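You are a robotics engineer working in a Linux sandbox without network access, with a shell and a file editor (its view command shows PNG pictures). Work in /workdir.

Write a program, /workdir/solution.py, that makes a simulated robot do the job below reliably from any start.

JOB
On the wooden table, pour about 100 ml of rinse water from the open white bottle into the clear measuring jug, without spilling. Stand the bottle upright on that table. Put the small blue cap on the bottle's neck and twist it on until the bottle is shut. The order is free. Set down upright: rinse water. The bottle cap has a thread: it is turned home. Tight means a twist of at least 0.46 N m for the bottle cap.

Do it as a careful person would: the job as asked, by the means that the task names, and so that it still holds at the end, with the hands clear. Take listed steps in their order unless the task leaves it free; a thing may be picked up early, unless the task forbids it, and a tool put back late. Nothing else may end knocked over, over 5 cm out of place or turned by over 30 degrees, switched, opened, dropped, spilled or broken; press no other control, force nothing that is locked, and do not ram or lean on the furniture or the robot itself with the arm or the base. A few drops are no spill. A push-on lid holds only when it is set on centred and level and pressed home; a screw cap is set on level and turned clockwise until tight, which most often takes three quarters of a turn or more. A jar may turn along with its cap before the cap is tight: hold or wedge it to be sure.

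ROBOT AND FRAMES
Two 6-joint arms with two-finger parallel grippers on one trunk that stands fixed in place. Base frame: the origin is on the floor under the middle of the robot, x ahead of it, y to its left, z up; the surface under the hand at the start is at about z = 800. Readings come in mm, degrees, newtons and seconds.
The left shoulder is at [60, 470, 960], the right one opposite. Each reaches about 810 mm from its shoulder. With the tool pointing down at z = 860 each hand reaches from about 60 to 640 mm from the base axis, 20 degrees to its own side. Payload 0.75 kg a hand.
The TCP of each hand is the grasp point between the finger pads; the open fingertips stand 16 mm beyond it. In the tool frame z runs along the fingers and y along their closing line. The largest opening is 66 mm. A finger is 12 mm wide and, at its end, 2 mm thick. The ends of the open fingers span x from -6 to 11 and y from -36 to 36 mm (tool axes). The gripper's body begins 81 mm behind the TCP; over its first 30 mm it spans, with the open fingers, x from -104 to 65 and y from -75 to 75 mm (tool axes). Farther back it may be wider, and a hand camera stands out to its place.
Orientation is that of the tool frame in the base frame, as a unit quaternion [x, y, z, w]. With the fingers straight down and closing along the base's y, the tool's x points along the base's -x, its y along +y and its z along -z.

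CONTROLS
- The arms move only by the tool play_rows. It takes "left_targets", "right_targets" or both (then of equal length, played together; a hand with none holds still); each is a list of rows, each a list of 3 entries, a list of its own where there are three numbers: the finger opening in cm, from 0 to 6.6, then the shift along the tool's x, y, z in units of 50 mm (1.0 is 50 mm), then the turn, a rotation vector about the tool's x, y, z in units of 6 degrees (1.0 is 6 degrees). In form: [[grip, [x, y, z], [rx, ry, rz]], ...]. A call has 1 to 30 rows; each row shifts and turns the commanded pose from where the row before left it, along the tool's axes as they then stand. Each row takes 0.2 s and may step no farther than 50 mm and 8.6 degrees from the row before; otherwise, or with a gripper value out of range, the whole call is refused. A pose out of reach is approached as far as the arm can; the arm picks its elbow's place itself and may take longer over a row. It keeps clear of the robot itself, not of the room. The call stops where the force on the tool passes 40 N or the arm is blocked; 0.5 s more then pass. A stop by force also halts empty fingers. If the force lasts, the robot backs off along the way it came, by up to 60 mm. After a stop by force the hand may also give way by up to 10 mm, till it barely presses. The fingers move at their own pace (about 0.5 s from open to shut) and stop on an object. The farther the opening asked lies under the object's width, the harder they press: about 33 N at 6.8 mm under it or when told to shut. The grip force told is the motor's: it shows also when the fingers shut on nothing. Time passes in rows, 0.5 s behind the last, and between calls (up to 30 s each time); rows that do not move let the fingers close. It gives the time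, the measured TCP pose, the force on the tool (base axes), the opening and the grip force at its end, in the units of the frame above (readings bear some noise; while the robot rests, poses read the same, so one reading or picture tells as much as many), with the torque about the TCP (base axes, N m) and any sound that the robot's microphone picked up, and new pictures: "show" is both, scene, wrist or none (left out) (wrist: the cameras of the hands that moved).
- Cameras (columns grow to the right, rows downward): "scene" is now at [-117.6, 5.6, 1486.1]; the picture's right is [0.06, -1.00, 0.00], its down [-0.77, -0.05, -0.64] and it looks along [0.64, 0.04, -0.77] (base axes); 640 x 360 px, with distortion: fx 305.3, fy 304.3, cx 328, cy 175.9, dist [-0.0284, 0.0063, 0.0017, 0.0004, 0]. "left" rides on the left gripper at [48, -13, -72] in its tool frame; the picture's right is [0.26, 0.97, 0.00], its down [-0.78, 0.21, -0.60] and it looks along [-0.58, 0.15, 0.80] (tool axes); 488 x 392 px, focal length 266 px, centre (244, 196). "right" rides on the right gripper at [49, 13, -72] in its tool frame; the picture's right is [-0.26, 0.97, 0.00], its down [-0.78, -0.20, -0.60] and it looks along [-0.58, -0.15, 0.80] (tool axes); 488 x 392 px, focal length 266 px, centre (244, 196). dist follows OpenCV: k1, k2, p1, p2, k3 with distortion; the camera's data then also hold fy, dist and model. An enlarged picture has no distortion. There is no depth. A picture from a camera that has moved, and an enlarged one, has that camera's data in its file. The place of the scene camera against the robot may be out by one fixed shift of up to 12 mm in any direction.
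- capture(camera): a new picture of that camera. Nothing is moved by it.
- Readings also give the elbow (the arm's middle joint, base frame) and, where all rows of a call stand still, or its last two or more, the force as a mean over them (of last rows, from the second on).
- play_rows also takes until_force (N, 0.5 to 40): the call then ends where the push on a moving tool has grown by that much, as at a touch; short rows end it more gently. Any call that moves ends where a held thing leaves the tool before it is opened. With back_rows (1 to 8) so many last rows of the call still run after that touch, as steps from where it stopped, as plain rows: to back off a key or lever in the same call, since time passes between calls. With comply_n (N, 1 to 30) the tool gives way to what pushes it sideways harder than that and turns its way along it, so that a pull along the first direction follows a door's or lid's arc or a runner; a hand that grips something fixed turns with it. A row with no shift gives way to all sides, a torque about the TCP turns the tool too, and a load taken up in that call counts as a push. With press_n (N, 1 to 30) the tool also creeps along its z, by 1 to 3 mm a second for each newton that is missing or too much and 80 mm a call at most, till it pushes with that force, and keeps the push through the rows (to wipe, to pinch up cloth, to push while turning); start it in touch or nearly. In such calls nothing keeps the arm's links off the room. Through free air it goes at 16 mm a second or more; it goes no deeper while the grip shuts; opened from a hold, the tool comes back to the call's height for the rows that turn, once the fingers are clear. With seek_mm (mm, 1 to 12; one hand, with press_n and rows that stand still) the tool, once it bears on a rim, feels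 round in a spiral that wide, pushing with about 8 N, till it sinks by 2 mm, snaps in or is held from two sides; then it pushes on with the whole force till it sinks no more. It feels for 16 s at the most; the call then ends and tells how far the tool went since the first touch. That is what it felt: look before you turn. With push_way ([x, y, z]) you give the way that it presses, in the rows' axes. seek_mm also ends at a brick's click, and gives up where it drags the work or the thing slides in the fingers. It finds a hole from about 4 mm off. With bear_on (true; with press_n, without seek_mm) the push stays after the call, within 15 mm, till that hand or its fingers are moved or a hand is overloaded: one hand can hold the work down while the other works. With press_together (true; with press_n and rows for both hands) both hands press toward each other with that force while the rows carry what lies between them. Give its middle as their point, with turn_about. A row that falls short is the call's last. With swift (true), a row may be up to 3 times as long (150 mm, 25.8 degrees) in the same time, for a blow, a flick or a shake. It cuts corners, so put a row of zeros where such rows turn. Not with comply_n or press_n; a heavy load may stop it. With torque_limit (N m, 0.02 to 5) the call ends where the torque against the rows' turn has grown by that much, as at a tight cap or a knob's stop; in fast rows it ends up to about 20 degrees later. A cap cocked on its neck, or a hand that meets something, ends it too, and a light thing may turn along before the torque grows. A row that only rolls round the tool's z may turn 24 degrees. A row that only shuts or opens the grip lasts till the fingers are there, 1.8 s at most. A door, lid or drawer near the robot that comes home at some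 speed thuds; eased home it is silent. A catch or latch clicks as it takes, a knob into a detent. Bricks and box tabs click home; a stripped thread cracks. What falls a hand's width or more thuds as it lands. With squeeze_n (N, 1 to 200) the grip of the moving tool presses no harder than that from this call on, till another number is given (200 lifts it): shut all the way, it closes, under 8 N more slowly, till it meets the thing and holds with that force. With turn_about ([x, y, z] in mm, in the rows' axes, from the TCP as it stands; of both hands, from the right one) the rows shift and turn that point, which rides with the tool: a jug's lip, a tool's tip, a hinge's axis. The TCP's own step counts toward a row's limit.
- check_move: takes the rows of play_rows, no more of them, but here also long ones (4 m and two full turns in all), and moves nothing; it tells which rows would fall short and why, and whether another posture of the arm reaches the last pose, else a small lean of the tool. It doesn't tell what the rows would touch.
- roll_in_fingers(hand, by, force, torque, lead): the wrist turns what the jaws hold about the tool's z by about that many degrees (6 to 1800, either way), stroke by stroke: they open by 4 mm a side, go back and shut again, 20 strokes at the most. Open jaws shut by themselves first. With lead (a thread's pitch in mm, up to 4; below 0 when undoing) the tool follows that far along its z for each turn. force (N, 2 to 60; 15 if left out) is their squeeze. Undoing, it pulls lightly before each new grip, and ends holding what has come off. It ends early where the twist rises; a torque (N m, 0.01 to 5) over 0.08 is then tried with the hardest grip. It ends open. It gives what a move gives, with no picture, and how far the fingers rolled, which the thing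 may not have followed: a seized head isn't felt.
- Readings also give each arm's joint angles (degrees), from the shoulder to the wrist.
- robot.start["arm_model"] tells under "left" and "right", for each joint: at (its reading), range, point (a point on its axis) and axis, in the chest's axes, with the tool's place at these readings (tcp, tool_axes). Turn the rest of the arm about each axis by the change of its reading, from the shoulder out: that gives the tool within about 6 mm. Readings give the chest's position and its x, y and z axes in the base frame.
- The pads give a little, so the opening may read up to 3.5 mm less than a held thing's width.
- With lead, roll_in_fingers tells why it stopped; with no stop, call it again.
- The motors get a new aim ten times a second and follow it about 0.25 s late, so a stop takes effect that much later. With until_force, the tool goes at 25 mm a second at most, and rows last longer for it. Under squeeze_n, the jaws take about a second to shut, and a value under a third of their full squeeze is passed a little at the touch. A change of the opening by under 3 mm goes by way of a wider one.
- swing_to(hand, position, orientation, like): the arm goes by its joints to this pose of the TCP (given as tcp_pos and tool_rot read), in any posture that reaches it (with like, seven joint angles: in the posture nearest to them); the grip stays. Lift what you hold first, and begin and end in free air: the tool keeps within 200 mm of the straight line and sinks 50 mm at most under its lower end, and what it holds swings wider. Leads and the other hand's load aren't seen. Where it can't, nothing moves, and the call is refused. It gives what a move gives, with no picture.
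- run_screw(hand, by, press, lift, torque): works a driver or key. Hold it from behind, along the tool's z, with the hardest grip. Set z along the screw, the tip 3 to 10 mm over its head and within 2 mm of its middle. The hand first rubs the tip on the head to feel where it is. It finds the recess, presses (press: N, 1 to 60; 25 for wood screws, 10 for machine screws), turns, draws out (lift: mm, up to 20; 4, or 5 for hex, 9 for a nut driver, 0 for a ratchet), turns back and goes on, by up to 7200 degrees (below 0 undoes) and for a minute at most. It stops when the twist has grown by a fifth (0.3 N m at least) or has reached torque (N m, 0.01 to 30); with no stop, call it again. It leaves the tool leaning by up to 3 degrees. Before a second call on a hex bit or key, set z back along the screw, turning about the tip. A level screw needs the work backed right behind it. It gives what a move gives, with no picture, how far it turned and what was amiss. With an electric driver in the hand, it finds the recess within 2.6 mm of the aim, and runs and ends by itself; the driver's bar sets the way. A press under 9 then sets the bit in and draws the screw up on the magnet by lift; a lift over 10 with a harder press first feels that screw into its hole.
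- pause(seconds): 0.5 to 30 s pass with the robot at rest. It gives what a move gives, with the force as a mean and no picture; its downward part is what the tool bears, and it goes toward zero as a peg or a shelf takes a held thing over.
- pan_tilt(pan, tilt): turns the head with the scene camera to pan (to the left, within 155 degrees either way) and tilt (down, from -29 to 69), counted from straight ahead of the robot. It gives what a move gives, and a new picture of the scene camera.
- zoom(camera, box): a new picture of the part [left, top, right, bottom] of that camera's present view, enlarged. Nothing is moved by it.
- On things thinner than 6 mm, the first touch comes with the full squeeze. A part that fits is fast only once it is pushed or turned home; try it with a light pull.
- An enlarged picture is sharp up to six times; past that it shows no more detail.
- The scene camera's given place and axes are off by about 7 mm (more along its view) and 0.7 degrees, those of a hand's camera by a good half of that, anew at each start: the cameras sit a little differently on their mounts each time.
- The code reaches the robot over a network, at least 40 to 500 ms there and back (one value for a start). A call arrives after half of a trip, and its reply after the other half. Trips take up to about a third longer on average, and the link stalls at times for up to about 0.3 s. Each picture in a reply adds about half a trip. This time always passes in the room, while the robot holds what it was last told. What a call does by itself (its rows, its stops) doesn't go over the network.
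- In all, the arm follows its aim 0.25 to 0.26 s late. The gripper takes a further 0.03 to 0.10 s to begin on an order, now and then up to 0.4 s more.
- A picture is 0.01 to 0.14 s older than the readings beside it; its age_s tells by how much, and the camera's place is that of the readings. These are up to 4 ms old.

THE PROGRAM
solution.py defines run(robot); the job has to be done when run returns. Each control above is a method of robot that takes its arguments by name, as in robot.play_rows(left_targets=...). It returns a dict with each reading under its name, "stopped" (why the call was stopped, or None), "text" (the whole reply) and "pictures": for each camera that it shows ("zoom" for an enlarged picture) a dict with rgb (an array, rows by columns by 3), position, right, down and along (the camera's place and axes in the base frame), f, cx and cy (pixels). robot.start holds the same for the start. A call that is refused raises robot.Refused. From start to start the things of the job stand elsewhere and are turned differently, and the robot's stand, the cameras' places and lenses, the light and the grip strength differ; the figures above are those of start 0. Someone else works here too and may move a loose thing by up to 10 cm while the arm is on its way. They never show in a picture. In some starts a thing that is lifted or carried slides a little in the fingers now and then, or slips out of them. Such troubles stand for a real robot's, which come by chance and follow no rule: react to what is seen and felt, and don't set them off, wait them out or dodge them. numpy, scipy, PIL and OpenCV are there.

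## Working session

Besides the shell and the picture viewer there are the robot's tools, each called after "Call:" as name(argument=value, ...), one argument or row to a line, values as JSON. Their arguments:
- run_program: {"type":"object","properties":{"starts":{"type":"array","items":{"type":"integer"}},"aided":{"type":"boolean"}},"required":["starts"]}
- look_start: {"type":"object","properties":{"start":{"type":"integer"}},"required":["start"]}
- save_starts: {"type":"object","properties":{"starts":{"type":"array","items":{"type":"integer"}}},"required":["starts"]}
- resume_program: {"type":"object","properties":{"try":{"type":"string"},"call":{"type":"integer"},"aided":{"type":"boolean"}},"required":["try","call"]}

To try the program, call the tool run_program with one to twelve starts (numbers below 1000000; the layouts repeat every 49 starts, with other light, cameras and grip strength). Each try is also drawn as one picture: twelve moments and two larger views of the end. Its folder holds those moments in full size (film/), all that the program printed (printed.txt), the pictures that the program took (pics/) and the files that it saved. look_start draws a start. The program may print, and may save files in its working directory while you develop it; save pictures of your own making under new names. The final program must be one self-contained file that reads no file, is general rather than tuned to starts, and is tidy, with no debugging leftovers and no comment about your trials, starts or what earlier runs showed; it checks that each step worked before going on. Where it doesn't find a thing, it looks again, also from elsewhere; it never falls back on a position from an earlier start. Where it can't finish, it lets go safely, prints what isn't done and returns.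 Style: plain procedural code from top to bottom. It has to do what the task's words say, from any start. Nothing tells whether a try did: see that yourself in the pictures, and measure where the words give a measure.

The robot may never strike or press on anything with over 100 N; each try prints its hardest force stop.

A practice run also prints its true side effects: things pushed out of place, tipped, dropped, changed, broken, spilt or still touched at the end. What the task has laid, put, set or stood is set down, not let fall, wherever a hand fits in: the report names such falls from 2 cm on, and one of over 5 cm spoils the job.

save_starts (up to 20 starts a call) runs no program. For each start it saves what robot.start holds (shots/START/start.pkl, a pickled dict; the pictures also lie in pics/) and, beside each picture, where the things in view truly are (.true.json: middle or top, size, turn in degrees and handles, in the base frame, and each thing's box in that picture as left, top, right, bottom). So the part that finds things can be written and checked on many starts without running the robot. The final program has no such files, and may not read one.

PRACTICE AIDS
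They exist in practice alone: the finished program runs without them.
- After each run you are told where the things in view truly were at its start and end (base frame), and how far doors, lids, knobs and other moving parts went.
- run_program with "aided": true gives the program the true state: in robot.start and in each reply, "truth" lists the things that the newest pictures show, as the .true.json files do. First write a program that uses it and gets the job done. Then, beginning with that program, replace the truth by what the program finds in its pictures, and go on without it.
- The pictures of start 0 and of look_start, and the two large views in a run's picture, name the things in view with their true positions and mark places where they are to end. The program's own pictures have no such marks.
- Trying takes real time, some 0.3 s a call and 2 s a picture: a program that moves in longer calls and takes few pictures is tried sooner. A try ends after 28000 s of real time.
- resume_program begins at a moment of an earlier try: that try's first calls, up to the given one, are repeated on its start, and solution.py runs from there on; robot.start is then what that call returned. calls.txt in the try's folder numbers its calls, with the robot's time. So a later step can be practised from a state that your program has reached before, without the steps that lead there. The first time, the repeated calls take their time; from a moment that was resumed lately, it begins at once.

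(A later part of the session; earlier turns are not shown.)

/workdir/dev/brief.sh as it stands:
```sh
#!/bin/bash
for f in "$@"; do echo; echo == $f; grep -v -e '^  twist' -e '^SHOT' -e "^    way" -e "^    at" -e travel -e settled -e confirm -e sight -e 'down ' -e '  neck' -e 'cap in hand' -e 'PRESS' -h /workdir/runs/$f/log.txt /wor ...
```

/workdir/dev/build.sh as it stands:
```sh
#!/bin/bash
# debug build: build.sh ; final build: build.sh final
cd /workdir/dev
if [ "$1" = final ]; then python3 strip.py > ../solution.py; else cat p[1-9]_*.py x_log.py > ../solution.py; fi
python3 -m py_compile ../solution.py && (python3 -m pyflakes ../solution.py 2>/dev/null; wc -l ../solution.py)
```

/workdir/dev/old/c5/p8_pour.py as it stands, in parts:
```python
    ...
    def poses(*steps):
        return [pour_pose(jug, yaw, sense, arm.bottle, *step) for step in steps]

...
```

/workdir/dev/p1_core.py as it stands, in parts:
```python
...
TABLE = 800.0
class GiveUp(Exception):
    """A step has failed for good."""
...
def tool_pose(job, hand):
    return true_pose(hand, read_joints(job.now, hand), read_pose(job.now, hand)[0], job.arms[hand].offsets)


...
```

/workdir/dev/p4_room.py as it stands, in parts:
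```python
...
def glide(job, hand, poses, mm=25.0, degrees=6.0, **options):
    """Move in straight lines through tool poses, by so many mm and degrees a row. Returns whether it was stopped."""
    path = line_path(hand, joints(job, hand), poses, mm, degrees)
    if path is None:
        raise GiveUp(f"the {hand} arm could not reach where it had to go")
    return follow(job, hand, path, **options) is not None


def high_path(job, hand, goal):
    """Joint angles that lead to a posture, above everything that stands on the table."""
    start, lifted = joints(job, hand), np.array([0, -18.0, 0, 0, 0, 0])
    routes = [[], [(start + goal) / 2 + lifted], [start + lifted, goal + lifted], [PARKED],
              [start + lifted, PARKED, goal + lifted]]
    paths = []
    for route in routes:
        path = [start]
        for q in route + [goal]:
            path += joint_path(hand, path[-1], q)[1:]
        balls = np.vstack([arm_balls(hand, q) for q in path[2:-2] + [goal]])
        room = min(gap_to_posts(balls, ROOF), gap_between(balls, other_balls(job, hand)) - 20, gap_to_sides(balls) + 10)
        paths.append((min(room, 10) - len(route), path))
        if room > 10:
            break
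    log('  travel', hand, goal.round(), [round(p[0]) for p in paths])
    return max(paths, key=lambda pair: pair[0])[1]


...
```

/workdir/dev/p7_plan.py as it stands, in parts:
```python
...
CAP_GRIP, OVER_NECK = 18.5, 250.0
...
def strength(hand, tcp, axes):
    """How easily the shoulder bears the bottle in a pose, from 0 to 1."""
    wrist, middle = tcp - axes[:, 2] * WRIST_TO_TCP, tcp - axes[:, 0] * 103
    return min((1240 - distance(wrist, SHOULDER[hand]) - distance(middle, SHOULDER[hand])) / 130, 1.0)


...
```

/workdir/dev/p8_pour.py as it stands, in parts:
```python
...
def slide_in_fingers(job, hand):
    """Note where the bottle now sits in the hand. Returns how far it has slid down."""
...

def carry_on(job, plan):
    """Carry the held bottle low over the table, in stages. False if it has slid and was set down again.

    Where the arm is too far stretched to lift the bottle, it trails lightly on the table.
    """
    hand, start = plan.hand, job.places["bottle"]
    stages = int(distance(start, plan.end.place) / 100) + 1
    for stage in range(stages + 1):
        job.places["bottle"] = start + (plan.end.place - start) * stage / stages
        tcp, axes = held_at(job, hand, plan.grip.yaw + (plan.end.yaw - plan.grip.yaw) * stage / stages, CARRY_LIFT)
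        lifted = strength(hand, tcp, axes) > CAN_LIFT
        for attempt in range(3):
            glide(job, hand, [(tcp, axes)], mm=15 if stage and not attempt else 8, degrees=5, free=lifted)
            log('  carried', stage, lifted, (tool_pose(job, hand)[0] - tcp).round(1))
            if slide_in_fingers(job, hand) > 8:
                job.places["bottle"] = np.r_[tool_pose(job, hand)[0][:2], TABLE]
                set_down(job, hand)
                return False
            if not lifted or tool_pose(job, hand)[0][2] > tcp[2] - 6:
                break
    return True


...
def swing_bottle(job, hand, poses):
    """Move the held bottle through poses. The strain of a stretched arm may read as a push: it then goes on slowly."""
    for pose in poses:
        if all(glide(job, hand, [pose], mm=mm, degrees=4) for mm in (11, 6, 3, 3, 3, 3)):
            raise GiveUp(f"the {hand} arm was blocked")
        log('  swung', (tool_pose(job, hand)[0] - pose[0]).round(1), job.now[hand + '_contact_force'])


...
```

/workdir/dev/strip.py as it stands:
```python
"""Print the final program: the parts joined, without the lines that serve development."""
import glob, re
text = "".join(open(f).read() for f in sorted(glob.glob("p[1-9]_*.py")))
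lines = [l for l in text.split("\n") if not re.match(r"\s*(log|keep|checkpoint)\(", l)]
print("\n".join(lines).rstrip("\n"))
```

```bash
cd /workdir/dev; python3 - <<'E'
def sub(f,a,b):
    s=open(f).read(); assert s.count(a)==1,(f,a); open(f,'w').write(s.replace(a,b))
sub('p8_pour.py','''def carry_on(job, plan):
    """Carry the held bottle low over the table, in stages. False if it has slid and was set down again.
''','''def haul(job, hand, pose, mm, **options):
    """Move the held bottle to a pose. Returns whether the arm got through.

    The strain of a stretched arm reads as a push, the more so at speed: it goes slowly, and slower still after a stop.
    """
    paces = (5 if strength(hand, *tool_pose(job, hand)) < 1 else mm, 4, 3, 3, 3, 3)
    return not all(glide(job, hand, [pose], mm=pace, degrees=4, **options) for pace in paces)


def carry_on(job, plan):
    """Carry the held bottle low over the table, in stages. False if it slid or got stuck, and was set down again.
''')
sub('p8_pour.py','''            glide(job, hand, [(tcp, axes)], mm=15 if stage and not attempt else 8, degrees=5, free=lifted)
''','''            arrived = haul(job, hand, (tcp, axes), 15 if stage and not attempt else 8, free=lifted)
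''')
sub('p8_pour.py','''            if slide_in_fingers(job, hand) > 8:
''','''            if slide_in_fingers(job, hand) > 8 or not arrived:
''')
sub('p8_pour.py','''    """Move the held bottle through poses. The strain of a stretched arm may read as a push: it then goes on slowly."""
    for pose in poses:
        if all(glide(job, hand, [pose], mm=mm, degrees=4) for mm in (11, 6, 3, 3, 3, 3)):
''','''    """Move the held bottle through poses between its place and the jug."""
    for pose in poses:
        if not haul(job, hand, pose, 11):
''')
E
grep -n -E "glide\(|follow\(|nudge\(|roll\(" p[4-9]_*.py | grep -v -E "def |log\(" | cut -c1-170; grep -h STOPPED ../runs/0{55,56,59,60,62,67,69}_*/log.txt | grep -v "left the tool" | cut -c1-200;  grep -c "force on the tool" ../runs/0{55,56,59,60,62,67,69}_*/log.txt | grep -v ":0"
```

```text
p4_room.py:105:    return follow(job, hand, path, **options) is not None
p4_room.py:129:    if all(follow(job, hand, high_path(job, hand, goal)) for _ in range(2)):
p8_pour.py:16:    glide(job, hand, [(clear, axes)], mm=12, free=False)
p8_pour.py:17:    glide(job, hand, [(high, axes)])
p8_pour.py:31:        glide(job, hand, [(goal, axes)], mm=15)
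p8_pour.py:74:        glide(job, hand, [held_at(job, hand, yaw, 9)], mm=8)
p8_pour.py:77:        stopped = glide(job, hand, [held_at(job, hand, yaw, -depth)], mm=4, free=False)
p8_pour.py:91:    return not all(glide(job, hand, [pose], mm=pace, degrees=4, **options) for pace in paces)
p8_pour.py:203:    roll(job, hand, sense * (tilt_of(job, hand) - tilt), 2.0)
p8_pour.py:208:            roll(job, hand, sense * (tilt_of(job, hand) - tilt) * 0.6)
p8_pour.py:213:    roll(job, hand, sense * (tilt_of(job, hand) - WAITING[2]), 4.0)
p8_pour.py:236:        follow(job, hand, [joints(job, hand)] + [posture(hand, *pose) for pose in swivel])
p9_cap.py:47:        glide(job, hand, [(goal + cap - planned, axes)], mm=20)
p9_cap.py:72:        stopped = glide(job, hand, [(np.r_[tcp[:2], level], axes)], mm=5, free=False)
p9_cap.py:75:            glide(job, hand, [(tcp - Z * 4, axes)], mm=5, free=False)
p9_cap.py:86:        glide(job, hand, [(np.r_[tcp[:2], TABLE + OVER_NECK], axes)], mm=10, free=False)
p9_cap.py:90:        glide(job, hand, [(near, axes)], mm=20)
p9_cap.py:92:    glide(job, hand, [(tcp + Z * 12, axes)], mm=15)
p9_cap.py:94:    glide(job, hand, [(tcp - Z * 4, axes)], mm=4, free=False)
p9_cap.py:107:        glide(job, hand, [pose(LEAN_BACK, 35, middle), pose(LEAN_FORTH, 35, middle)], mm=10)
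p9_cap.py:109:        glide(job, hand, [pose(LEAN_FORTH, 16, middle)], mm=3, free=False)
p9_cap.py:112:        glide(job, hand, [pose(LEAN_FORTH, 21), pose(LEAN_BACK, 19)], mm=5, degrees=4)
p9_cap.py:117:            glide(job, hand, [pose(LEAN_BACK, 30), pose(LEAN_BACK + 70, 30)], mm=10)
p9_cap.py:118:            glide(job, hand, [pose(LEAN_BACK + 70, 12)], mm=3, free=False)
p9_cap.py:130:        glide(job, grip.hand, way, mm=15)
p9_cap.py:182:    nudge(job, hand, pose_error(job, hand, cap - Z * 5, level, arm.cap), arm.cap, free=False)
p9_cap.py:193:        glide(job, hand, [(mouth + aside + Z * 18 - slanted @ arm.cap, slanted)], mm=10)
p9_cap.py:201:            nudge(job, hand, pose_error(job, hand, mouth + shift, axes, arm.cap), arm.cap, axes is slanted, free=False)
p9_cap.py:223:            roll(job, hand, -240)
p9_cap.py:226:        roll(job, hand, step)
p9_cap.py:242:    glide(job, hand, [(tcp - Z * 18, axes)], mm=5, free=False)
p9_cap.py:262:    glide(job, hand, [(near[0] - Z * 20, near[1])], mm=8)
p9_cap.py:264:        glide(job, hand, [near, over], mm=20)
p9_cap.py:277:            roll(job, hand, -turned)
STOPPED right stopped in row 3 (right hand): the force on the tool passed its limit at 40 N (the reading 231.3 [-16.1, -13.1, -0.3] [ 36.5  42.6  79.9 122.4  43.7  44.2]
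STOPPED right stopped in row 4 (right hand): the force on the tool passed its limit at 40 N (the reading 233.2 [-12.1, -9.0, 0.9] [ 36.1  42.4  80.8 123.   44.6  43.9]
STOPPED right stopped in row 4 (right hand): the force on the tool passed its limit at 40 N (the reading 235.2 [-16.6, -13.2, 0.7] [ 35.6  41.6  82.3 123.3  45.5  43.3]
STOPPED right stopped in row 5 (right hand): the force on the tool passed its limit at 40 N (the reading 244.6 [1.1, -0.6, -0.3] [ 34.7  41.1  82.1 122.   46.   50.4]
STOPPED left stopped in row 9 (left hand): the force on the tool passed its limit at 40 N (the readings 401.6 [6.4, -6.8, 5.6] [ 40.3  28.   59.   -2.6  94.7 160.5]
STOPPED left stopped in row 2 (left hand): the force on the tool passed its limit at 40 N (the readings 404.3 [1.1, -1.3, -0.1] [ 41.6  36.6  43.8  -5.3 108.2 160.9]
STOPPED left stopped in row 3 (left hand): the force on the tool passed its limit at 40 N (the readings 406.8 [8.6, -7.8, 4.7] [ 41.6  37.3  41.7  -5.3 109.9 160.8]
STOPPED left stopped in row 4 (left hand): the force on the tool passed its limit at 40 N (the readings 408.1 [-20.4, 16.1, -10.5] [ 39.8  33.1  48.   -4.3 107.4 159.5]
STOPPED left stopped in row 11 (left hand): the force on the tool passed its limit at 40 N (the reading 410.7 [-9.7, 5.3, -6.0] [ 27.7  11.9  89.3  -4.7  76.6 156.5]
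STOPPED left stopped in row 15 (left hand): the force on the tool passed its limit at 48 N (the reading 414.2 [-7.5, 2.9, -1.0] [ 17.6  12.5 108.6  -1.7  53.9 150.4]
STOPPED left stopped in row 3 (left hand): the force on the tool passed its limit at 46 N (the readings 415.3 [-2.5, 0.9, 0.8] [ 17.2  11.9 109.7  -1.4  51.4 150.9]
STOPPED left stopped in row 3 (left hand): the force on the tool passed its limit at 57 N (the readings 416.5 [-3.2, 1.2, 1.0] [ 15.8  11.4 110.4  -1.3  50.5 149.6]
STOPPED left stopped in row 3 (left hand): the force on the tool passed its limit at 46 N (the readings 417.7 [-0.8, 1.7, 1.1] [ 15.7  11.3 110.6  -1.2  49.7 150.4]
STOPPED right stopped in row 2 (right hand): the force on the tool passed its limit at 40 N (the reading 157.7 [-13.2, -14.5, 1.0] [  50.3   53.2   59.6 -115.6   45.7  -63.2]
STOPPED right stopped in row 3 (right hand): the force on the tool passed its limit at 40 N (the reading 159.0 [-17.5, -19.3, 2.2] [  50.6   52.4   61.1 -115.    47.1  -62.9]
STOPPED right stopped in row 4 (right hand): the force on the tool passed its limit at 40 N (the reading 160.5 [-6.8, -6.6, 0.3] [  51.2   52.2   61.7 -114.1   49.2  -63.4]
STOPPED right stopped in row 4 (right hand): the force on the tool passed its limit at 40 N (the reading 161.9 [-12.4, -11.5, -0.3] [  51.9   50.7   64.7 -112.7   52.6  -63.1]
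STOPPED right stopped in row 4 (right hand): the force on the tool passed its limit at 40 N (the reading 163.3 [-9.7, -11.0, 0.7] [  52.5   49.8   66.4 -111.7   55.1  -62.3]
STOPPED right stopped in row 4 (right hand): the force on the tool passed its limit at 40 N (the reading 164.8 [-13.4, -15.6, 0.8] [  53.2   49.3   67.5 -110.5   57.5  -62.4]
STOPPED right stopped in row 4 (right hand): the force on the tool passed its limit at 40 N (the reading 171.8 [-15.5, -18.3, 1.4] [  53.5   48.1   69.6 -110.3   59.3  -58.1]
STOPPED right stopped in row 5 (right hand): the force on the tool passed its limit at 40 N (the reading 173.2 [-12.0, -15.0, 0.8] [  54.    47.7   70.6 -109.7   61.5  -54.7]
../runs/055_start30/log.txt:4
../runs/060_start83/log.txt:9
../runs/069_start133/log.txt:8
```

```bash
cd /workdir/dev; python3 - <<'E'
def sub(f,a,b):
    s=open(f).read(); assert s.count(a)==1,(f,a); open(f,'w').write(s.replace(a,b))
sub('p4_room.py','''def high_path(job, hand, goal):
''','''def withdraw(job, hand, poses, mm=25.0, **options):
    """Glide away from the work. After a stop, which may be the joints' friction, the arm goes on slowly."""
    if all(glide(job, hand, poses, pace, **options) for pace in (mm, 5, 3)):
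        raise GiveUp(f"the {hand} arm was blocked")


def high_path(job, hand, goal):
''')
sub('p8_pour.py','''    glide(job, hand, [(clear, axes)], mm=12, free=False)
    glide(job, hand, [(high, axes)])
''','''    withdraw(job, hand, [(clear, axes)], mm=12, free=False)
    withdraw(job, hand, [(high, axes)])
''')
sub('p9_cap.py','glide(job, hand, [(np.r_[tcp[:2], TABLE + OVER_NECK], axes)], mm=10, free=False)','withdraw(job, hand, [(np.r_[tcp[:2], TABLE + OVER_NECK], axes)], mm=10, free=False)')
sub('p9_cap.py','glide(job, hand, [near, over], mm=20)','withdraw(job, hand, [near, over], mm=20)')
E
./build.sh final; python3 lint.py; (python3 mock.py 2 $(seq 0 48) > /tmp/ma.txt 2>&1 &) ; python3 mock.py 0 $(seq 0 48) > /tmp/mb.txt 2>&1; sleep 60; grep -c Done /tmp/ma.txt /tmp/mb.txt;  grep -v Done /tmp/ma.txt /tmp/mb.txt; cat /tmp/ma.txt /tmp/mb.txt | awk '{for(i=1;i<=NF;i++) if($i=="gap" && $(i+1)<10) print}'; grep -v "\[\]" /tmp/mb.txt
```

```text
1879 ../solution.py
unused top set()
undefined top a
unread fields set()
long []
/tmp/ma.txt:49
/tmp/mb.txt:49
```

```bash
cd /workdir/dev; ./build.sh; mkdir -p old/c15; cp p[1-9]_*.py old/c15/
```

```text
1971 ../solution.py
```

Call:
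run_program(
  starts=[133,134,135,136,137,138,139,140,141,145,168,177],
)

```text
start 133: the program ran to its end; ended at 447 s after 297 calls; force stops 8, the hardest at 40 N; side effects: none; picture: runs/071_start133/film.png
truly, at the start (base frame, mm): rinse water bottle middle [612.0, -24.0, 894.0], turned -115.0 degrees; measuring jug middle [452.0, -266.0, 872.0], turned 14.0 degrees; ring stand top [900.0, 50.0, 800.0], turned -90.0 degrees; bottle cap middle [470.0, 180.0, 808.0], turned -90.0 degrees
truly, at the end (base frame, mm): rinse water bottle middle [332.0, 81.0, 894.0], turned -117.0 degrees; measuring jug middle [452.0, -266.0, 872.0], turned 14.0 degrees; ring stand top [900.0, 50.0, 800.0], turned -90.0 degrees; bottle cap middle [332.0, 81.0, 984.0], turned -3.0 degrees
Done: about 101 ml are poured, the bottle stands upright and its cap is tight.
cpu 24 wall 1974 calls 297

start 134: the program ran to its end; ended at 423 s after 269 calls; force stops 0; side effects: none; picture: runs/071_start134/film.png
truly, at the start (base frame, mm): rinse water bottle middle [562.0, 52.0, 894.0], turned 136.0 degrees; measuring jug middle [689.0, -139.0, 872.0], turned 142.0 degrees; ring stand top [850.0, 150.0, 800.0], turned -90.0 degrees; bottle cap middle [420.0, 280.0, 808.0], turned -90.0 degrees
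truly, at the end (base frame, mm): rinse water bottle middle [363.0, 136.0, 894.0], turned 163.0 degrees; measuring jug middle [689.0, -139.0, 872.0], turned 143.0 degrees; ring stand top [850.0, 150.0, 800.0], turned -90.0 degrees; bottle cap middle [363.0, 136.0, 984.0], turned -2.0 degrees
Done: about 99 ml are poured, the bottle stands upright and its cap is tight.
cpu 24 wall 2230 calls 269

start 135: the program ran to its end; ended at 543 s after 264 calls; force stops 0; side effects: none; picture: runs/071_start135/film.png
truly, at the start (base frame, mm): rinse water bottle middle [543.0, 112.0, 894.0], turned 122.0 degrees; measuring jug middle [563.0, -188.0, 872.0], turned 11.0 degrees; ring stand top [850.0, 50.0, 800.0], turned -90.0 degrees; bottle cap middle [420.0, 180.0, 808.0], turned -90.0 degrees
truly, at the end (base frame, mm): rinse water bottle middle [327.0, 82.0, 894.0], turned 98.0 degrees; measuring jug middle [563.0, -188.0, 872.0], turned 11.0 degrees; ring stand top [850.0, 50.0, 800.0], turned -90.0 degrees; bottle cap middle [327.0, 82.0, 984.0], turned -15.0 degrees
Done: about 99 ml are poured, the bottle stands upright and its cap is tight.
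cpu 25 wall 2161 calls 264

start 136: the program ran to its end; ended at 565 s after 356 calls; force stops 0; side effects: none; picture: runs/071_start136/film.png
truly, at the start (base frame, mm): rinse water bottle middle [370.0, -50.0, 894.0], turned 100.0 degrees; measuring jug middle [474.0, -260.0, 872.0], turned 159.0 degrees; ring stand top [950.0, 50.0, 800.0], turned -90.0 degrees
truly, at the end (base frame, mm): rinse water bottle middle [375.0, 121.0, 894.0], turned 147.0 degrees; measuring jug middle [474.0, -260.0, 872.0], turned 159.0 degrees; ring stand top [950.0, 50.0, 800.0], turned -90.0 degrees; bottle cap middle [375.0, 121.0, 984.0], turned 3.0 degrees
Done: about 95 ml are poured, the bottle stands upright and its cap is tight.
cpu 31 wall 2494 calls 356

start 137: the program ran to its end; ended at 393 s after 255 calls; force stops 0; side effects: none; picture: runs/071_start137/film.png
truly, at the start (base frame, mm): rinse water bottle middle [413.0, -25.0, 894.0], turned 46.0 degrees; measuring jug middle [444.0, -278.0, 872.0], turned -155.0 degrees; ring stand top [900.0, 50.0, 800.0], turned -90.0 degrees; bottle cap middle [470.0, 180.0, 808.0], turned -90.0 degrees
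truly, at the end (base frame, mm): rinse water bottle middle [321.0, 84.0, 894.0], turned 66.0 degrees; measuring jug middle [444.0, -278.0, 872.0], turned -155.0 degrees; ring stand top [900.0, 50.0, 800.0], turned -90.0 degrees; bottle cap middle [321.0, 84.0, 984.0], turned -2.0 degrees
Done: about 101 ml are poured, the bottle stands upright and its cap is tight.
cpu 25 wall 2115 calls 255

start 138: the program ran to its end; ended at 416 s after 287 calls; force stops 0; side effects: none; picture: runs/071_start138/film.png
truly, at the start (base frame, mm): rinse water bottle middle [373.0, 29.0, 894.0], turned -43.0 degrees; measuring jug middle [340.0, -205.0, 872.0], turned -78.0 degrees; ring stand top [900.0, 100.0, 800.0], turned -90.0 degrees; bottle cap middle [470.0, 230.0, 808.0], turned -90.0 degrees
truly, at the end (base frame, mm): rinse water bottle middle [327.0, 82.0, 894.0], turned -45.0 degrees; measuring jug middle [340.0, -205.0, 872.0], turned -78.0 degrees; ring stand top [900.0, 100.0, 800.0], turned -90.0 degrees; bottle cap middle [327.0, 82.0, 984.0], turned -10.0 degrees
Done: about 100 ml are poured, the bottle stands upright and its cap is tight.
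cpu 27 wall 1888 calls 287

start 139: the program ran to its end; ended at 410 s after 267 calls; force stops 0; side effects: none; picture: runs/071_start139/film.png
truly, at the start (base frame, mm): rinse water bottle middle [660.0, 74.0, 894.0], turned 166.0 degrees; measuring jug middle [422.0, -148.0, 872.0], turned -137.0 degrees; ring stand top [950.0, 100.0, 800.0], turned -90.0 degrees; bottle cap middle [520.0, 230.0, 808.0], turned -90.0 degrees
truly, at the end (base frame, mm): rinse water bottle middle [382.0, 112.0, 894.0], turned 153.0 degrees; measuring jug middle [422.0, -148.0, 872.0], turned -137.0 degrees; ring stand top [950.0, 100.0, 800.0], turned -90.0 degrees; bottle cap middle [382.0, 112.0, 984.0], turned -8.0 degrees
Done: about 106 ml are poured, the bottle stands upright and its cap is tight.
cpu 24 wall 2045 calls 267

start 140: the program ran to its end; ended at 526 s after 291 calls; force stops 0; side effects: none; picture: runs/071_start140/film.png
truly, at the start (base frame, mm): rinse water bottle middle [646.0, 172.0, 894.0], turned 129.0 degrees; measuring jug middle [586.0, -246.0, 872.0], turned -64.0 degrees; ring stand top [950.0, 50.0, 800.0], turned -90.0 degrees
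truly, at the end (base frame, mm): rinse water bottle middle [380.0, 131.0, 894.0], turned 123.0 degrees; measuring jug middle [586.0, -246.0, 872.0], turned -63.0 degrees; ring stand top [950.0, 50.0, 800.0], turned -90.0 degrees; bottle cap middle [380.0, 131.0, 984.0], turned -10.0 degrees
Done: about 98 ml are poured, the bottle stands upright and its cap is tight.
cpu 25 wall 2227 calls 291

start 141: the program ran to its end; ended at 370 s after 245 calls; force stops 0; side effects: none; picture: runs/071_start141/film.png
truly, at the start (base frame, mm): rinse water bottle middle [418.0, 82.0, 894.0], turned 137.0 degrees; measuring jug middle [425.0, -93.0, 872.0], turned 140.0 degrees; ring stand top [950.0, 150.0, 800.0], turned -90.0 degrees
truly, at the end (base frame, mm): rinse water bottle middle [411.0, 165.0, 894.0], turned 142.0 degrees; measuring jug middle [425.0, -93.0, 872.0], turned 140.0 degrees; ring stand top [950.0, 150.0, 800.0], turned -90.0 degrees; bottle cap middle [411.0, 165.0, 984.0], turned 4.0 degrees
Done: about 95 ml are poured, the bottle stands upright and its cap is tight.
cpu 24 wall 1708 calls 245

start 145: the program ran to its end; ended at 565 s after 336 calls; force stops 0; side effects: none; picture: runs/071_start145/film.png
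truly, at the start (base frame, mm): rinse water bottle middle [541.0, -72.0, 894.0], turned -111.0 degrees; measuring jug middle [332.0, -161.0, 872.0], turned 159.0 degrees; ring stand top [850.0, 50.0, 800.0], turned -90.0 degrees; bottle cap middle [420.0, 180.0, 808.0], turned -90.0 degrees
truly, at the end (base frame, mm): rinse water bottle middle [315.0, 85.0, 894.0], turned -144.0 degrees; measuring jug middle [332.0, -161.0, 872.0], turned 159.0 degrees; ring stand top [850.0, 50.0, 800.0], turned -90.0 degrees; bottle cap middle [315.0, 85.0, 984.0], turned -112.0 degrees
Done: about 96 ml are poured, the bottle stands upright and its cap is tight.
cpu 39 wall 2325 calls 336

start 168: the program ran to its end; ended at 613 s after 402 calls; force stops 0; side effects: none; picture: runs/071_start168/film.png
truly, at the start (base frame, mm): rinse water bottle middle [584.0, 75.0, 894.0], turned 131.0 degrees; measuring jug middle [473.0, -119.0, 872.0], turned 121.0 degrees; ring stand top [850.0, 50.0, 800.0], turned -90.0 degrees; bottle cap middle [420.0, 180.0, 808.0], turned -90.0 degrees
truly, at the end (base frame, mm): rinse water bottle middle [318.0, 85.0, 894.0], turned 117.0 degrees; measuring jug middle [473.0, -119.0, 872.0], turned 121.0 degrees; ring stand top [850.0, 50.0, 800.0], turned -90.0 degrees; bottle cap middle [318.0, 85.0, 984.0], turned -11.0 degrees
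Done: about 95 ml are poured, the bottle stands upright and its cap is tight.
cpu 31 wall 2802 calls 402

start 177: the program ran to its end; ended at 577 s after 359 calls; force stops 0; side effects: none; picture: runs/071_start177/film.png
truly, at the start (base frame, mm): rinse water bottle middle [581.0, 148.0, 894.0], turned -32.0 degrees; measuring jug middle [685.0, -135.0, 872.0], turned -124.0 degrees; ring stand top [1000.0, 100.0, 800.0], turned -90.0 degrees
truly, at the end (base frame, mm): rinse water bottle middle [418.0, 164.0, 894.0], turned -19.0 degrees; measuring jug middle [685.0, -135.0, 872.0], turned -124.0 degrees; ring stand top [1000.0, 100.0, 800.0], turned -90.0 degrees; bottle cap middle [418.0, 164.0, 984.0], turned 3.0 degrees
Done: about 102 ml are poured, the bottle stands upright and its cap is tight.
cpu 27 wall 2226 calls 359
```

```bash
cd /workdir; dev/build.sh final; sed -n '/^gripped/,/tilted/p' runs/071_start133/log.txt | grep -v -E "settled|confirm|sight|way |travel" | cut -c1-230 | head -70; dev/brief.sh 071_start145 071_start168| cut -c1-230; grep "  twist" runs/071_start145/log.txt | tail -12
```

```text
1879 ../solution.py
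gripped right 30.1 33.4 163.1
  in hand right 1.0 [-0.2  0.6 -0.7 -0.1  0.2] slide 0.7 opening 30.1 163.1
STOPPED right stopped in row 8 (right hand): the force on the tool passed its limit at 40 N (the reading 165.7 [-0.5, -1.4, 0.4] [  50.3   53.4   59.3 -116.1   46.   -61.9]
STOPPED right stopped in row 5 (right hand): the force on the tool passed its limit at 40 N (the reading 167.1 [-0.6, -0.1, -0.3] [  50.2   53.4   59.3 -116.3   45.9  -62. ]
  carried 0 False [  0.6  -0.  -20.9]
  in hand right 0.97 [-0.1  0.8 -0.7 -0.   0. ] slide 1.5 opening 30.1 170.0
STOPPED right stopped in row 4 (right hand): the force on the tool passed its limit at 40 N (the reading 171.5 [-12.1, -12.4, 1.8] [  50.4   53.    60.3 -116.1   47.6  -61.8]
STOPPED right stopped in row 3 (right hand): the force on the tool passed its limit at 40 N (the reading 172.7 [-8.2, -8.7, 1.7] [  50.5   52.7   60.9 -115.8   48.2  -61.6]
STOPPED right stopped in row 5 (right hand): the force on the tool passed its limit at 40 N (the reading 174.1 [-4.3, -4.1, 0.7] [  50.6   52.5   61.3 -115.3   49.1  -61.3]
STOPPED right stopped in row 5 (right hand): the force on the tool passed its limit at 40 N (the reading 175.6 [-9.0, -10.0, 1.2] [  50.9   52.2   61.9 -114.5   50.4  -61.7]
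STOPPED right stopped in row 4 (right hand): the force on the tool passed its limit at 40 N (the reading 176.8 [-14.5, -16.4, 0.8] [  51.1   51.8   62.8 -114.4   51.2  -61.2]
STOPPED right stopped in row 5 (right hand): the force on the tool passed its limit at 40 N (the reading 178.3 [-4.5, -3.8, 0.4] [  51.3   51.6   63.4 -114.3   52.6  -61. ]
  carried 1 True [ 48.1  29.3 -22.8]
  in hand right 1.0 [-0.   0.7 -0.2  0.1  0. ] slide 1.6 opening 30.1 178.3
  down 6 2.2
pour plan namespace(ease=0.48036165980513856, hand='right', grip=namespace(ease=0.7342024799441816, place=array([611.79450759, -40.11060251, 800.        ]), yaw=7.921270873810407), end=namespace(place=array([ 501.33011249, -118.40
gripped right 29.5 32.7 215.0
  in hand right 1.0 [ 0.   0.3 -0.6  0.1 -0. ] slide 0.6 opening 29.5 215.0
  carried 0 False [  1.1   0.2 -21.6]
  in hand right 1.0 [ 0.1  0.4 -0.7  0.  -0.1] slide 1.3 opening 29.9 217.6
  carried 1 True [  0.4   0.1 -16.5]
  in hand right 0.93 [ 0.2  0.4 -0.6  0.  -0.2] slide 1.8 opening 29.9 221.9
  carried 1 True [-0.3 -0.3 -2.2]
  in hand right 1.0 [ 0.2  0.4  0.1  0.  -0.1] slide 1.7 opening 29.9 224.1
  carried 2 True [ 1.7 -0.7  5.1]
  in hand right 1.0 [ 0.2  0.2  0.2 -0.  -0.2] slide 1.6 opening 29.9 228.2
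  in hand right 0.97 [ 0.1  0.2  0.2 -0.  -0.1] slide 1.3 opening 29.9 233.9
  swung [-1.4 -0.1  0.4] [10.4, 21.5, -10.9]
  swung [ 0.4 -0.2  3.7] [10.8, 18.0, -11.2]
  in hand right 0.97 [ 0.1  1.5 -1.3 -0.1 -0.1] slide 2.6 opening 29.9 240.9
    at 81.71 29.9 243.8
    at 81.59 29.9 244.9
    at 81.79 29.9 245.9
  tilted 81.5 81.79 [ 14.8  32.  241.6] 29.9 29.9 247.0

== 071_start145

calibrated 0.17 [ 0.48 -1.08 0.14 -5.75 -2.05 0.44] [-0.95 -0.24 0.19 2.63 -0.54 -1.19] [ 0.5 0.12 -0.12 -1.49 -0.47 1.62]
CHECKPOINT calibrated call 60 clock 137.9 cpu 14 wall 373
pour plan (ease=0.93, hand='right', grip=(ease=0.89, place=([544.29, -72.63, 800. ]), yaw=89.36), end=(place=([ 506.62, -175.58, 800. ]), yaw=86.63, sense=1, watcher='left', , ease=0.98)) 137.9
gripped right 30.3 33.1 158.0 [-0.0|30.3] c0 [0.3|30.3] c0 [0.3|30.3] c1 [0.3|30.3] c2 [0.4|30.3] [0.4|30.3] SW SW [1.3|30.4]
 tilted 81.5 81.53 [ 35.8 -2.3 239.9] 30.4 30.3 189.9 L=44.9 L=44.7 [1.4|30.3]
 tilted 84.65 84.82 [ 34.7 -2.4 241.3] 30.3 30.4 204.6 L=95.7 L=95.8
 draw back 1.0 1.0 SW SW
stand (ease=0.0) c0 [8.5|28.7]
CHECKPOINT poured call 130 clock 242.4 cpu 19 wall 1346
move 0.0 (ease=0.49, hand='right', grip=(ease=0.71, place=([ 505.63, -169.77, 800. ]), yaw=113.96), end=(ease=0.61, place=([516.66, 0. , 800. ]), yaw=85.82))
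gripped right 30.0 33.2 272.7 [0.7|30.0] c0 [21.5|28.4]
move 0.0 (ease=0.51, hand='right', grip=(ease=0.74, place=([ 504.01, -171.99 , 800. ]), yaw=113.86), end=(ease=0.62, place=([516.66, 0. , 800. ]), yaw=85.82))
gripped right 30.3 32.6 312.8 [-0.7|30.3] c0 [-0.7|30.3] c0 [-0.6|30.2] c1 [-0.6|30.2] c2 [-0.7|30.2]
move 0.0 (ease=0.99, hand='left', grip=(ease=1.0, place=([516.23, 0.49, 800. ]), yaw=-75.82), end=(ease=1.0, place=([316.66, 80. , 800. ]), yaw=-76.65))
gripped left 30.2 32.8 362.6 [-0.8|30.2] c0 [-0.8|30.2] c0 [-0.7|30.2] c1 [-0.7|30.2] c2 [-0.7|30.2] c3 [-0.6|30.2]
cap plan (ease=1, hold=(ease=1.0, place=([316.31, 80.81, 800. ]), yaw=25.04), grip=(ease=0.94, hand='left', yaw=111.33, lean=0)) 398.7
holding right 54.1 8.8 0.5
holding right 53.7 7.4 0.8 425.9
upturned False
cap gripped 36.1 443.6
seated? (([-0.4, -0.2, -8.7]), ([-0.5, 0.1])) 468.4
CHECKPOINT seated call 280 clock 468.4 cpu 38 wall 2042
twisted 0.80 375.0
final 0.69 [-1. -0.1 -0.8] [ 1.1 -4.4]
Done: about 96 ml are poured, the bottle stands upright and its cap is tight.
cpu 39 wall 2325 calls 336
== 071_start168

calibrated 0.26 [ 0.01 -0.56 -0.1 -2.2 -2.33 16.22] [ 1.23 0.27 -0.17 -2.83 -0.17 2.41] [ 1.15 0.6 -0.42 -4.54 1.14 1.62]
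CHECKPOINT calibrated call 62 clock 132.0 cpu 13 wall 408
move 0.20 (ease=0.69, hand='left', grip=(ease=1.0, place=([584.96 , 71.88, 800. ]), yaw=-67.17), end=(ease=0.70, place=([513.68, 80. , 800. ]), yaw=-70.68))
gripped left 29.8 31.0 152.4 [-0.0|29.8] c0 [1.1|29.8] c0 [1.0|29.8] c1 [1.1|29.7]
pour plan (ease=0.69, hand='right', grip=(ease=0.61, place=([519.55, 77.96, 800. ]), yaw=20.01), end=(place=([427.61, 18.09 , 800. ]), yaw=18.76, sense=-1, watcher='left', , ease=0.98)) 183.2
gripped right 29.9 30.9 204.4 [0.2|29.9] c0d [0.9|29.9] c1 [3.3|29.6] c1 [3.3|29.6] c2 [3.3|29.6] [3.2|29.6] SW SW [4.3|29.6]
 tilted 81.5 81.54 [-12.3 31.6 239.6] 29.6 29.6 239.4 L=26.9 L=25.9 [4.4|29.6]
 tilted 85.34 85.17 [-13.5 30.6 241.7] 29.6 29.5 252.8 L=84.3 L=83.8 [4.5|29.5]
 draw back 1.0 -0.08 SW SW [4.4|29.5]
pour plan (ease=0.96, hand='right', grip=(ease=0.99, place=([445.14, 14.72, 800. ]), yaw=11.53), end=(place=([428.29, 18.01, 800. ]), yaw=18.72, sense=-1, watcher='left', , ease=0.98)) 299.9
gripped right 29.6 31.3 320.8 [0.9|29.6] c0 [1.1|29.6] c0 [1.1|29.6] c1 [1.0|29.6] [1.1|29.6] SW SW [2.4|29.6]
 tilted 82.6 82.56 [-10. 36.9 239.9] 29.6 29.6 349.0 L=84.1 L=84.5 [2.6|29.6]
 tilted 83.26 83.28 [ -9.3 35. 241.4] 29.6 29.6 362.7 L=83.4 L=83.2 [2.6|29.6]
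 tilted 83.98 83.89 [-17.3 34. 244.7] 29.6 29.6 376.1 L=84.6 L=85.0 [2.5|29.6]
 tilted 84.59 84.45 [-17.5 33.9 246.2] 29.6 29.6 389.6 L=88.3 L=88.4 [2.7|29.6]
 tilted 84.66 84.43 [-17.5 33.2 247.2] 29.6 29.6 403.2 L=87.8 L=87.9 [2.8|29.5]
 tilted 85.13 85.2 [-17.6 32.7 247.9] 29.5 29.5 417.2 L=95.0 L=95.3
 draw back 1.0 -0.06 SW SW
stand (ease=0.99, hand='right', grip=(ease=1.0, place=([428.29, 18.01, 800. ]), yaw=18.72), end=(ease=1.0, place=([313.68, 80. , 800. ]), yaw=15.23)) c0 [2.8|29.5] c1 [2.7|29.5] c2 [2.8|29.5]
CHECKPOINT poured call 294 clock 459.7 cpu 27 wall 2484
cap plan (ease=1, hold=(ease=1.0, place=([317.97, 76.31, 800. ]), yaw=24.72), grip=(ease=0.94, hand='left', yaw=110.95, lean=0)) 469.6
holding right 54.0 7.0 1.6
holding right 53.5 5.5 2.2 498.6
upturned False
cap gripped 36.0 520.1
seated? (([-0.8, 0.2, -9.3]), ([-0.5, 0.9])) 540.4
CHECKPOINT seated call 357 clock 540.4 cpu 31 wall 2653
twisted 0.86 277.0
final 0.66 [-0.9 -0. -0.7] [ 0.9 -4.1]
Done: about 95 ml are poured, the bottle stands upright and its cap is tight.
cpu 31 wall 2802 calls 402
  twist 264.0 0.11 [0.0, 0.0, -0.06] 36.0 53.0 [316.9  83.7 996.3] 944.3
  twist 276.0 0.09 [0.07, -0.09, -0.08] 36.0 53.0 [316.8  83.8 996.2] 944.4
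  twist 288.0 0.09 [0.03, -0.03, -0.07] 36.0 53.0 [316.9  83.7 996.1] 944.4
  twist 300.0 0.06 [0.0, -0.04, -0.1] 36.0 53.0 [316.9  83.8 996. ] 944.3
  twist 312.0 0.05 [0.01, 0.0, -0.12] 36.0 53.0 [316.9  83.9 995.8] 944.3
  twist 324.0 0.09 [0.05, 0.0, -0.08] 36.0 53.0 [317.   83.8 995.7] 944.3
  twist 336.0 0.08 [0.02, -0.06, -0.27] 36.6 53.4 [317.8  84.1 998.9] 944.5
  twist 348.0 0.07 [0.01, 0.0, -0.14] 36.6 53.4 [317.8  84.  998.8] 944.5
  twist 360.0 0.31 [-0.05, -0.02, -0.29] 36.6 53.4 [317.7  83.9 998.7] 944.5
  twist 365.0 0.54 [0.0, -0.05, -0.32] 36.6 53.4 [317.6  83.9 998.7] 944.5
  twist 370.0 0.62 [-0.08, 0.09, -0.35] 36.6 53.1 [317.6  83.8 998.6] 944.5
  twist 375.0 0.8 [-0.05, 0.1, -0.43] 36.3 53.1 [317.9  83.8 998.6] 944.6
```

```bash
cd /workdir; ls; md5sum solution.py dev/old/c15/*; wc solution.py; python3 dev/lint.py; ls runs | tail -15
```

```text
__pycache__
dev
pics
runs
shots
solution.py
start0
925c05e8da8aab2ae6b4ac3b4355fa63  solution.py
d48f36c0fbca3e0ece0c0da27fa07a38  dev/old/c15/p1_core.py
2af9f52f5d80bb59cb1242f74d5fdf50  dev/old/c15/p2_view.py
4c8671e5a5c023504ec4f43e19bcb4ba  dev/old/c15/p3_shapes.py
33955580aafecd9b39768922fcf23abd  dev/old/c15/p4_room.py
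a0f079cdb3573637b5099edbe6c83120  dev/old/c15/p5_calib.py
43c57f35598f83455998825ec6f818a4  dev/old/c15/p6_find.py
0826ce51717819ca1558d70a03dc0889  dev/old/c15/p7_plan.py
f4626674b9eaf5386382e759abc69cad  dev/old/c15/p8_pour.py
641e22e836766767f5290c09628df781  dev/old/c15/p9_cap.py
 1879 11235 86541 solution.py
unused top set()
undefined top a
unread fields set()
long []
069_start132
069_start133
070_start133
071_start133
071_start134
071_start135
071_start136
071_start137
071_start138
071_start139
071_start140
071_start141
071_start145
071_start168
071_start177
```

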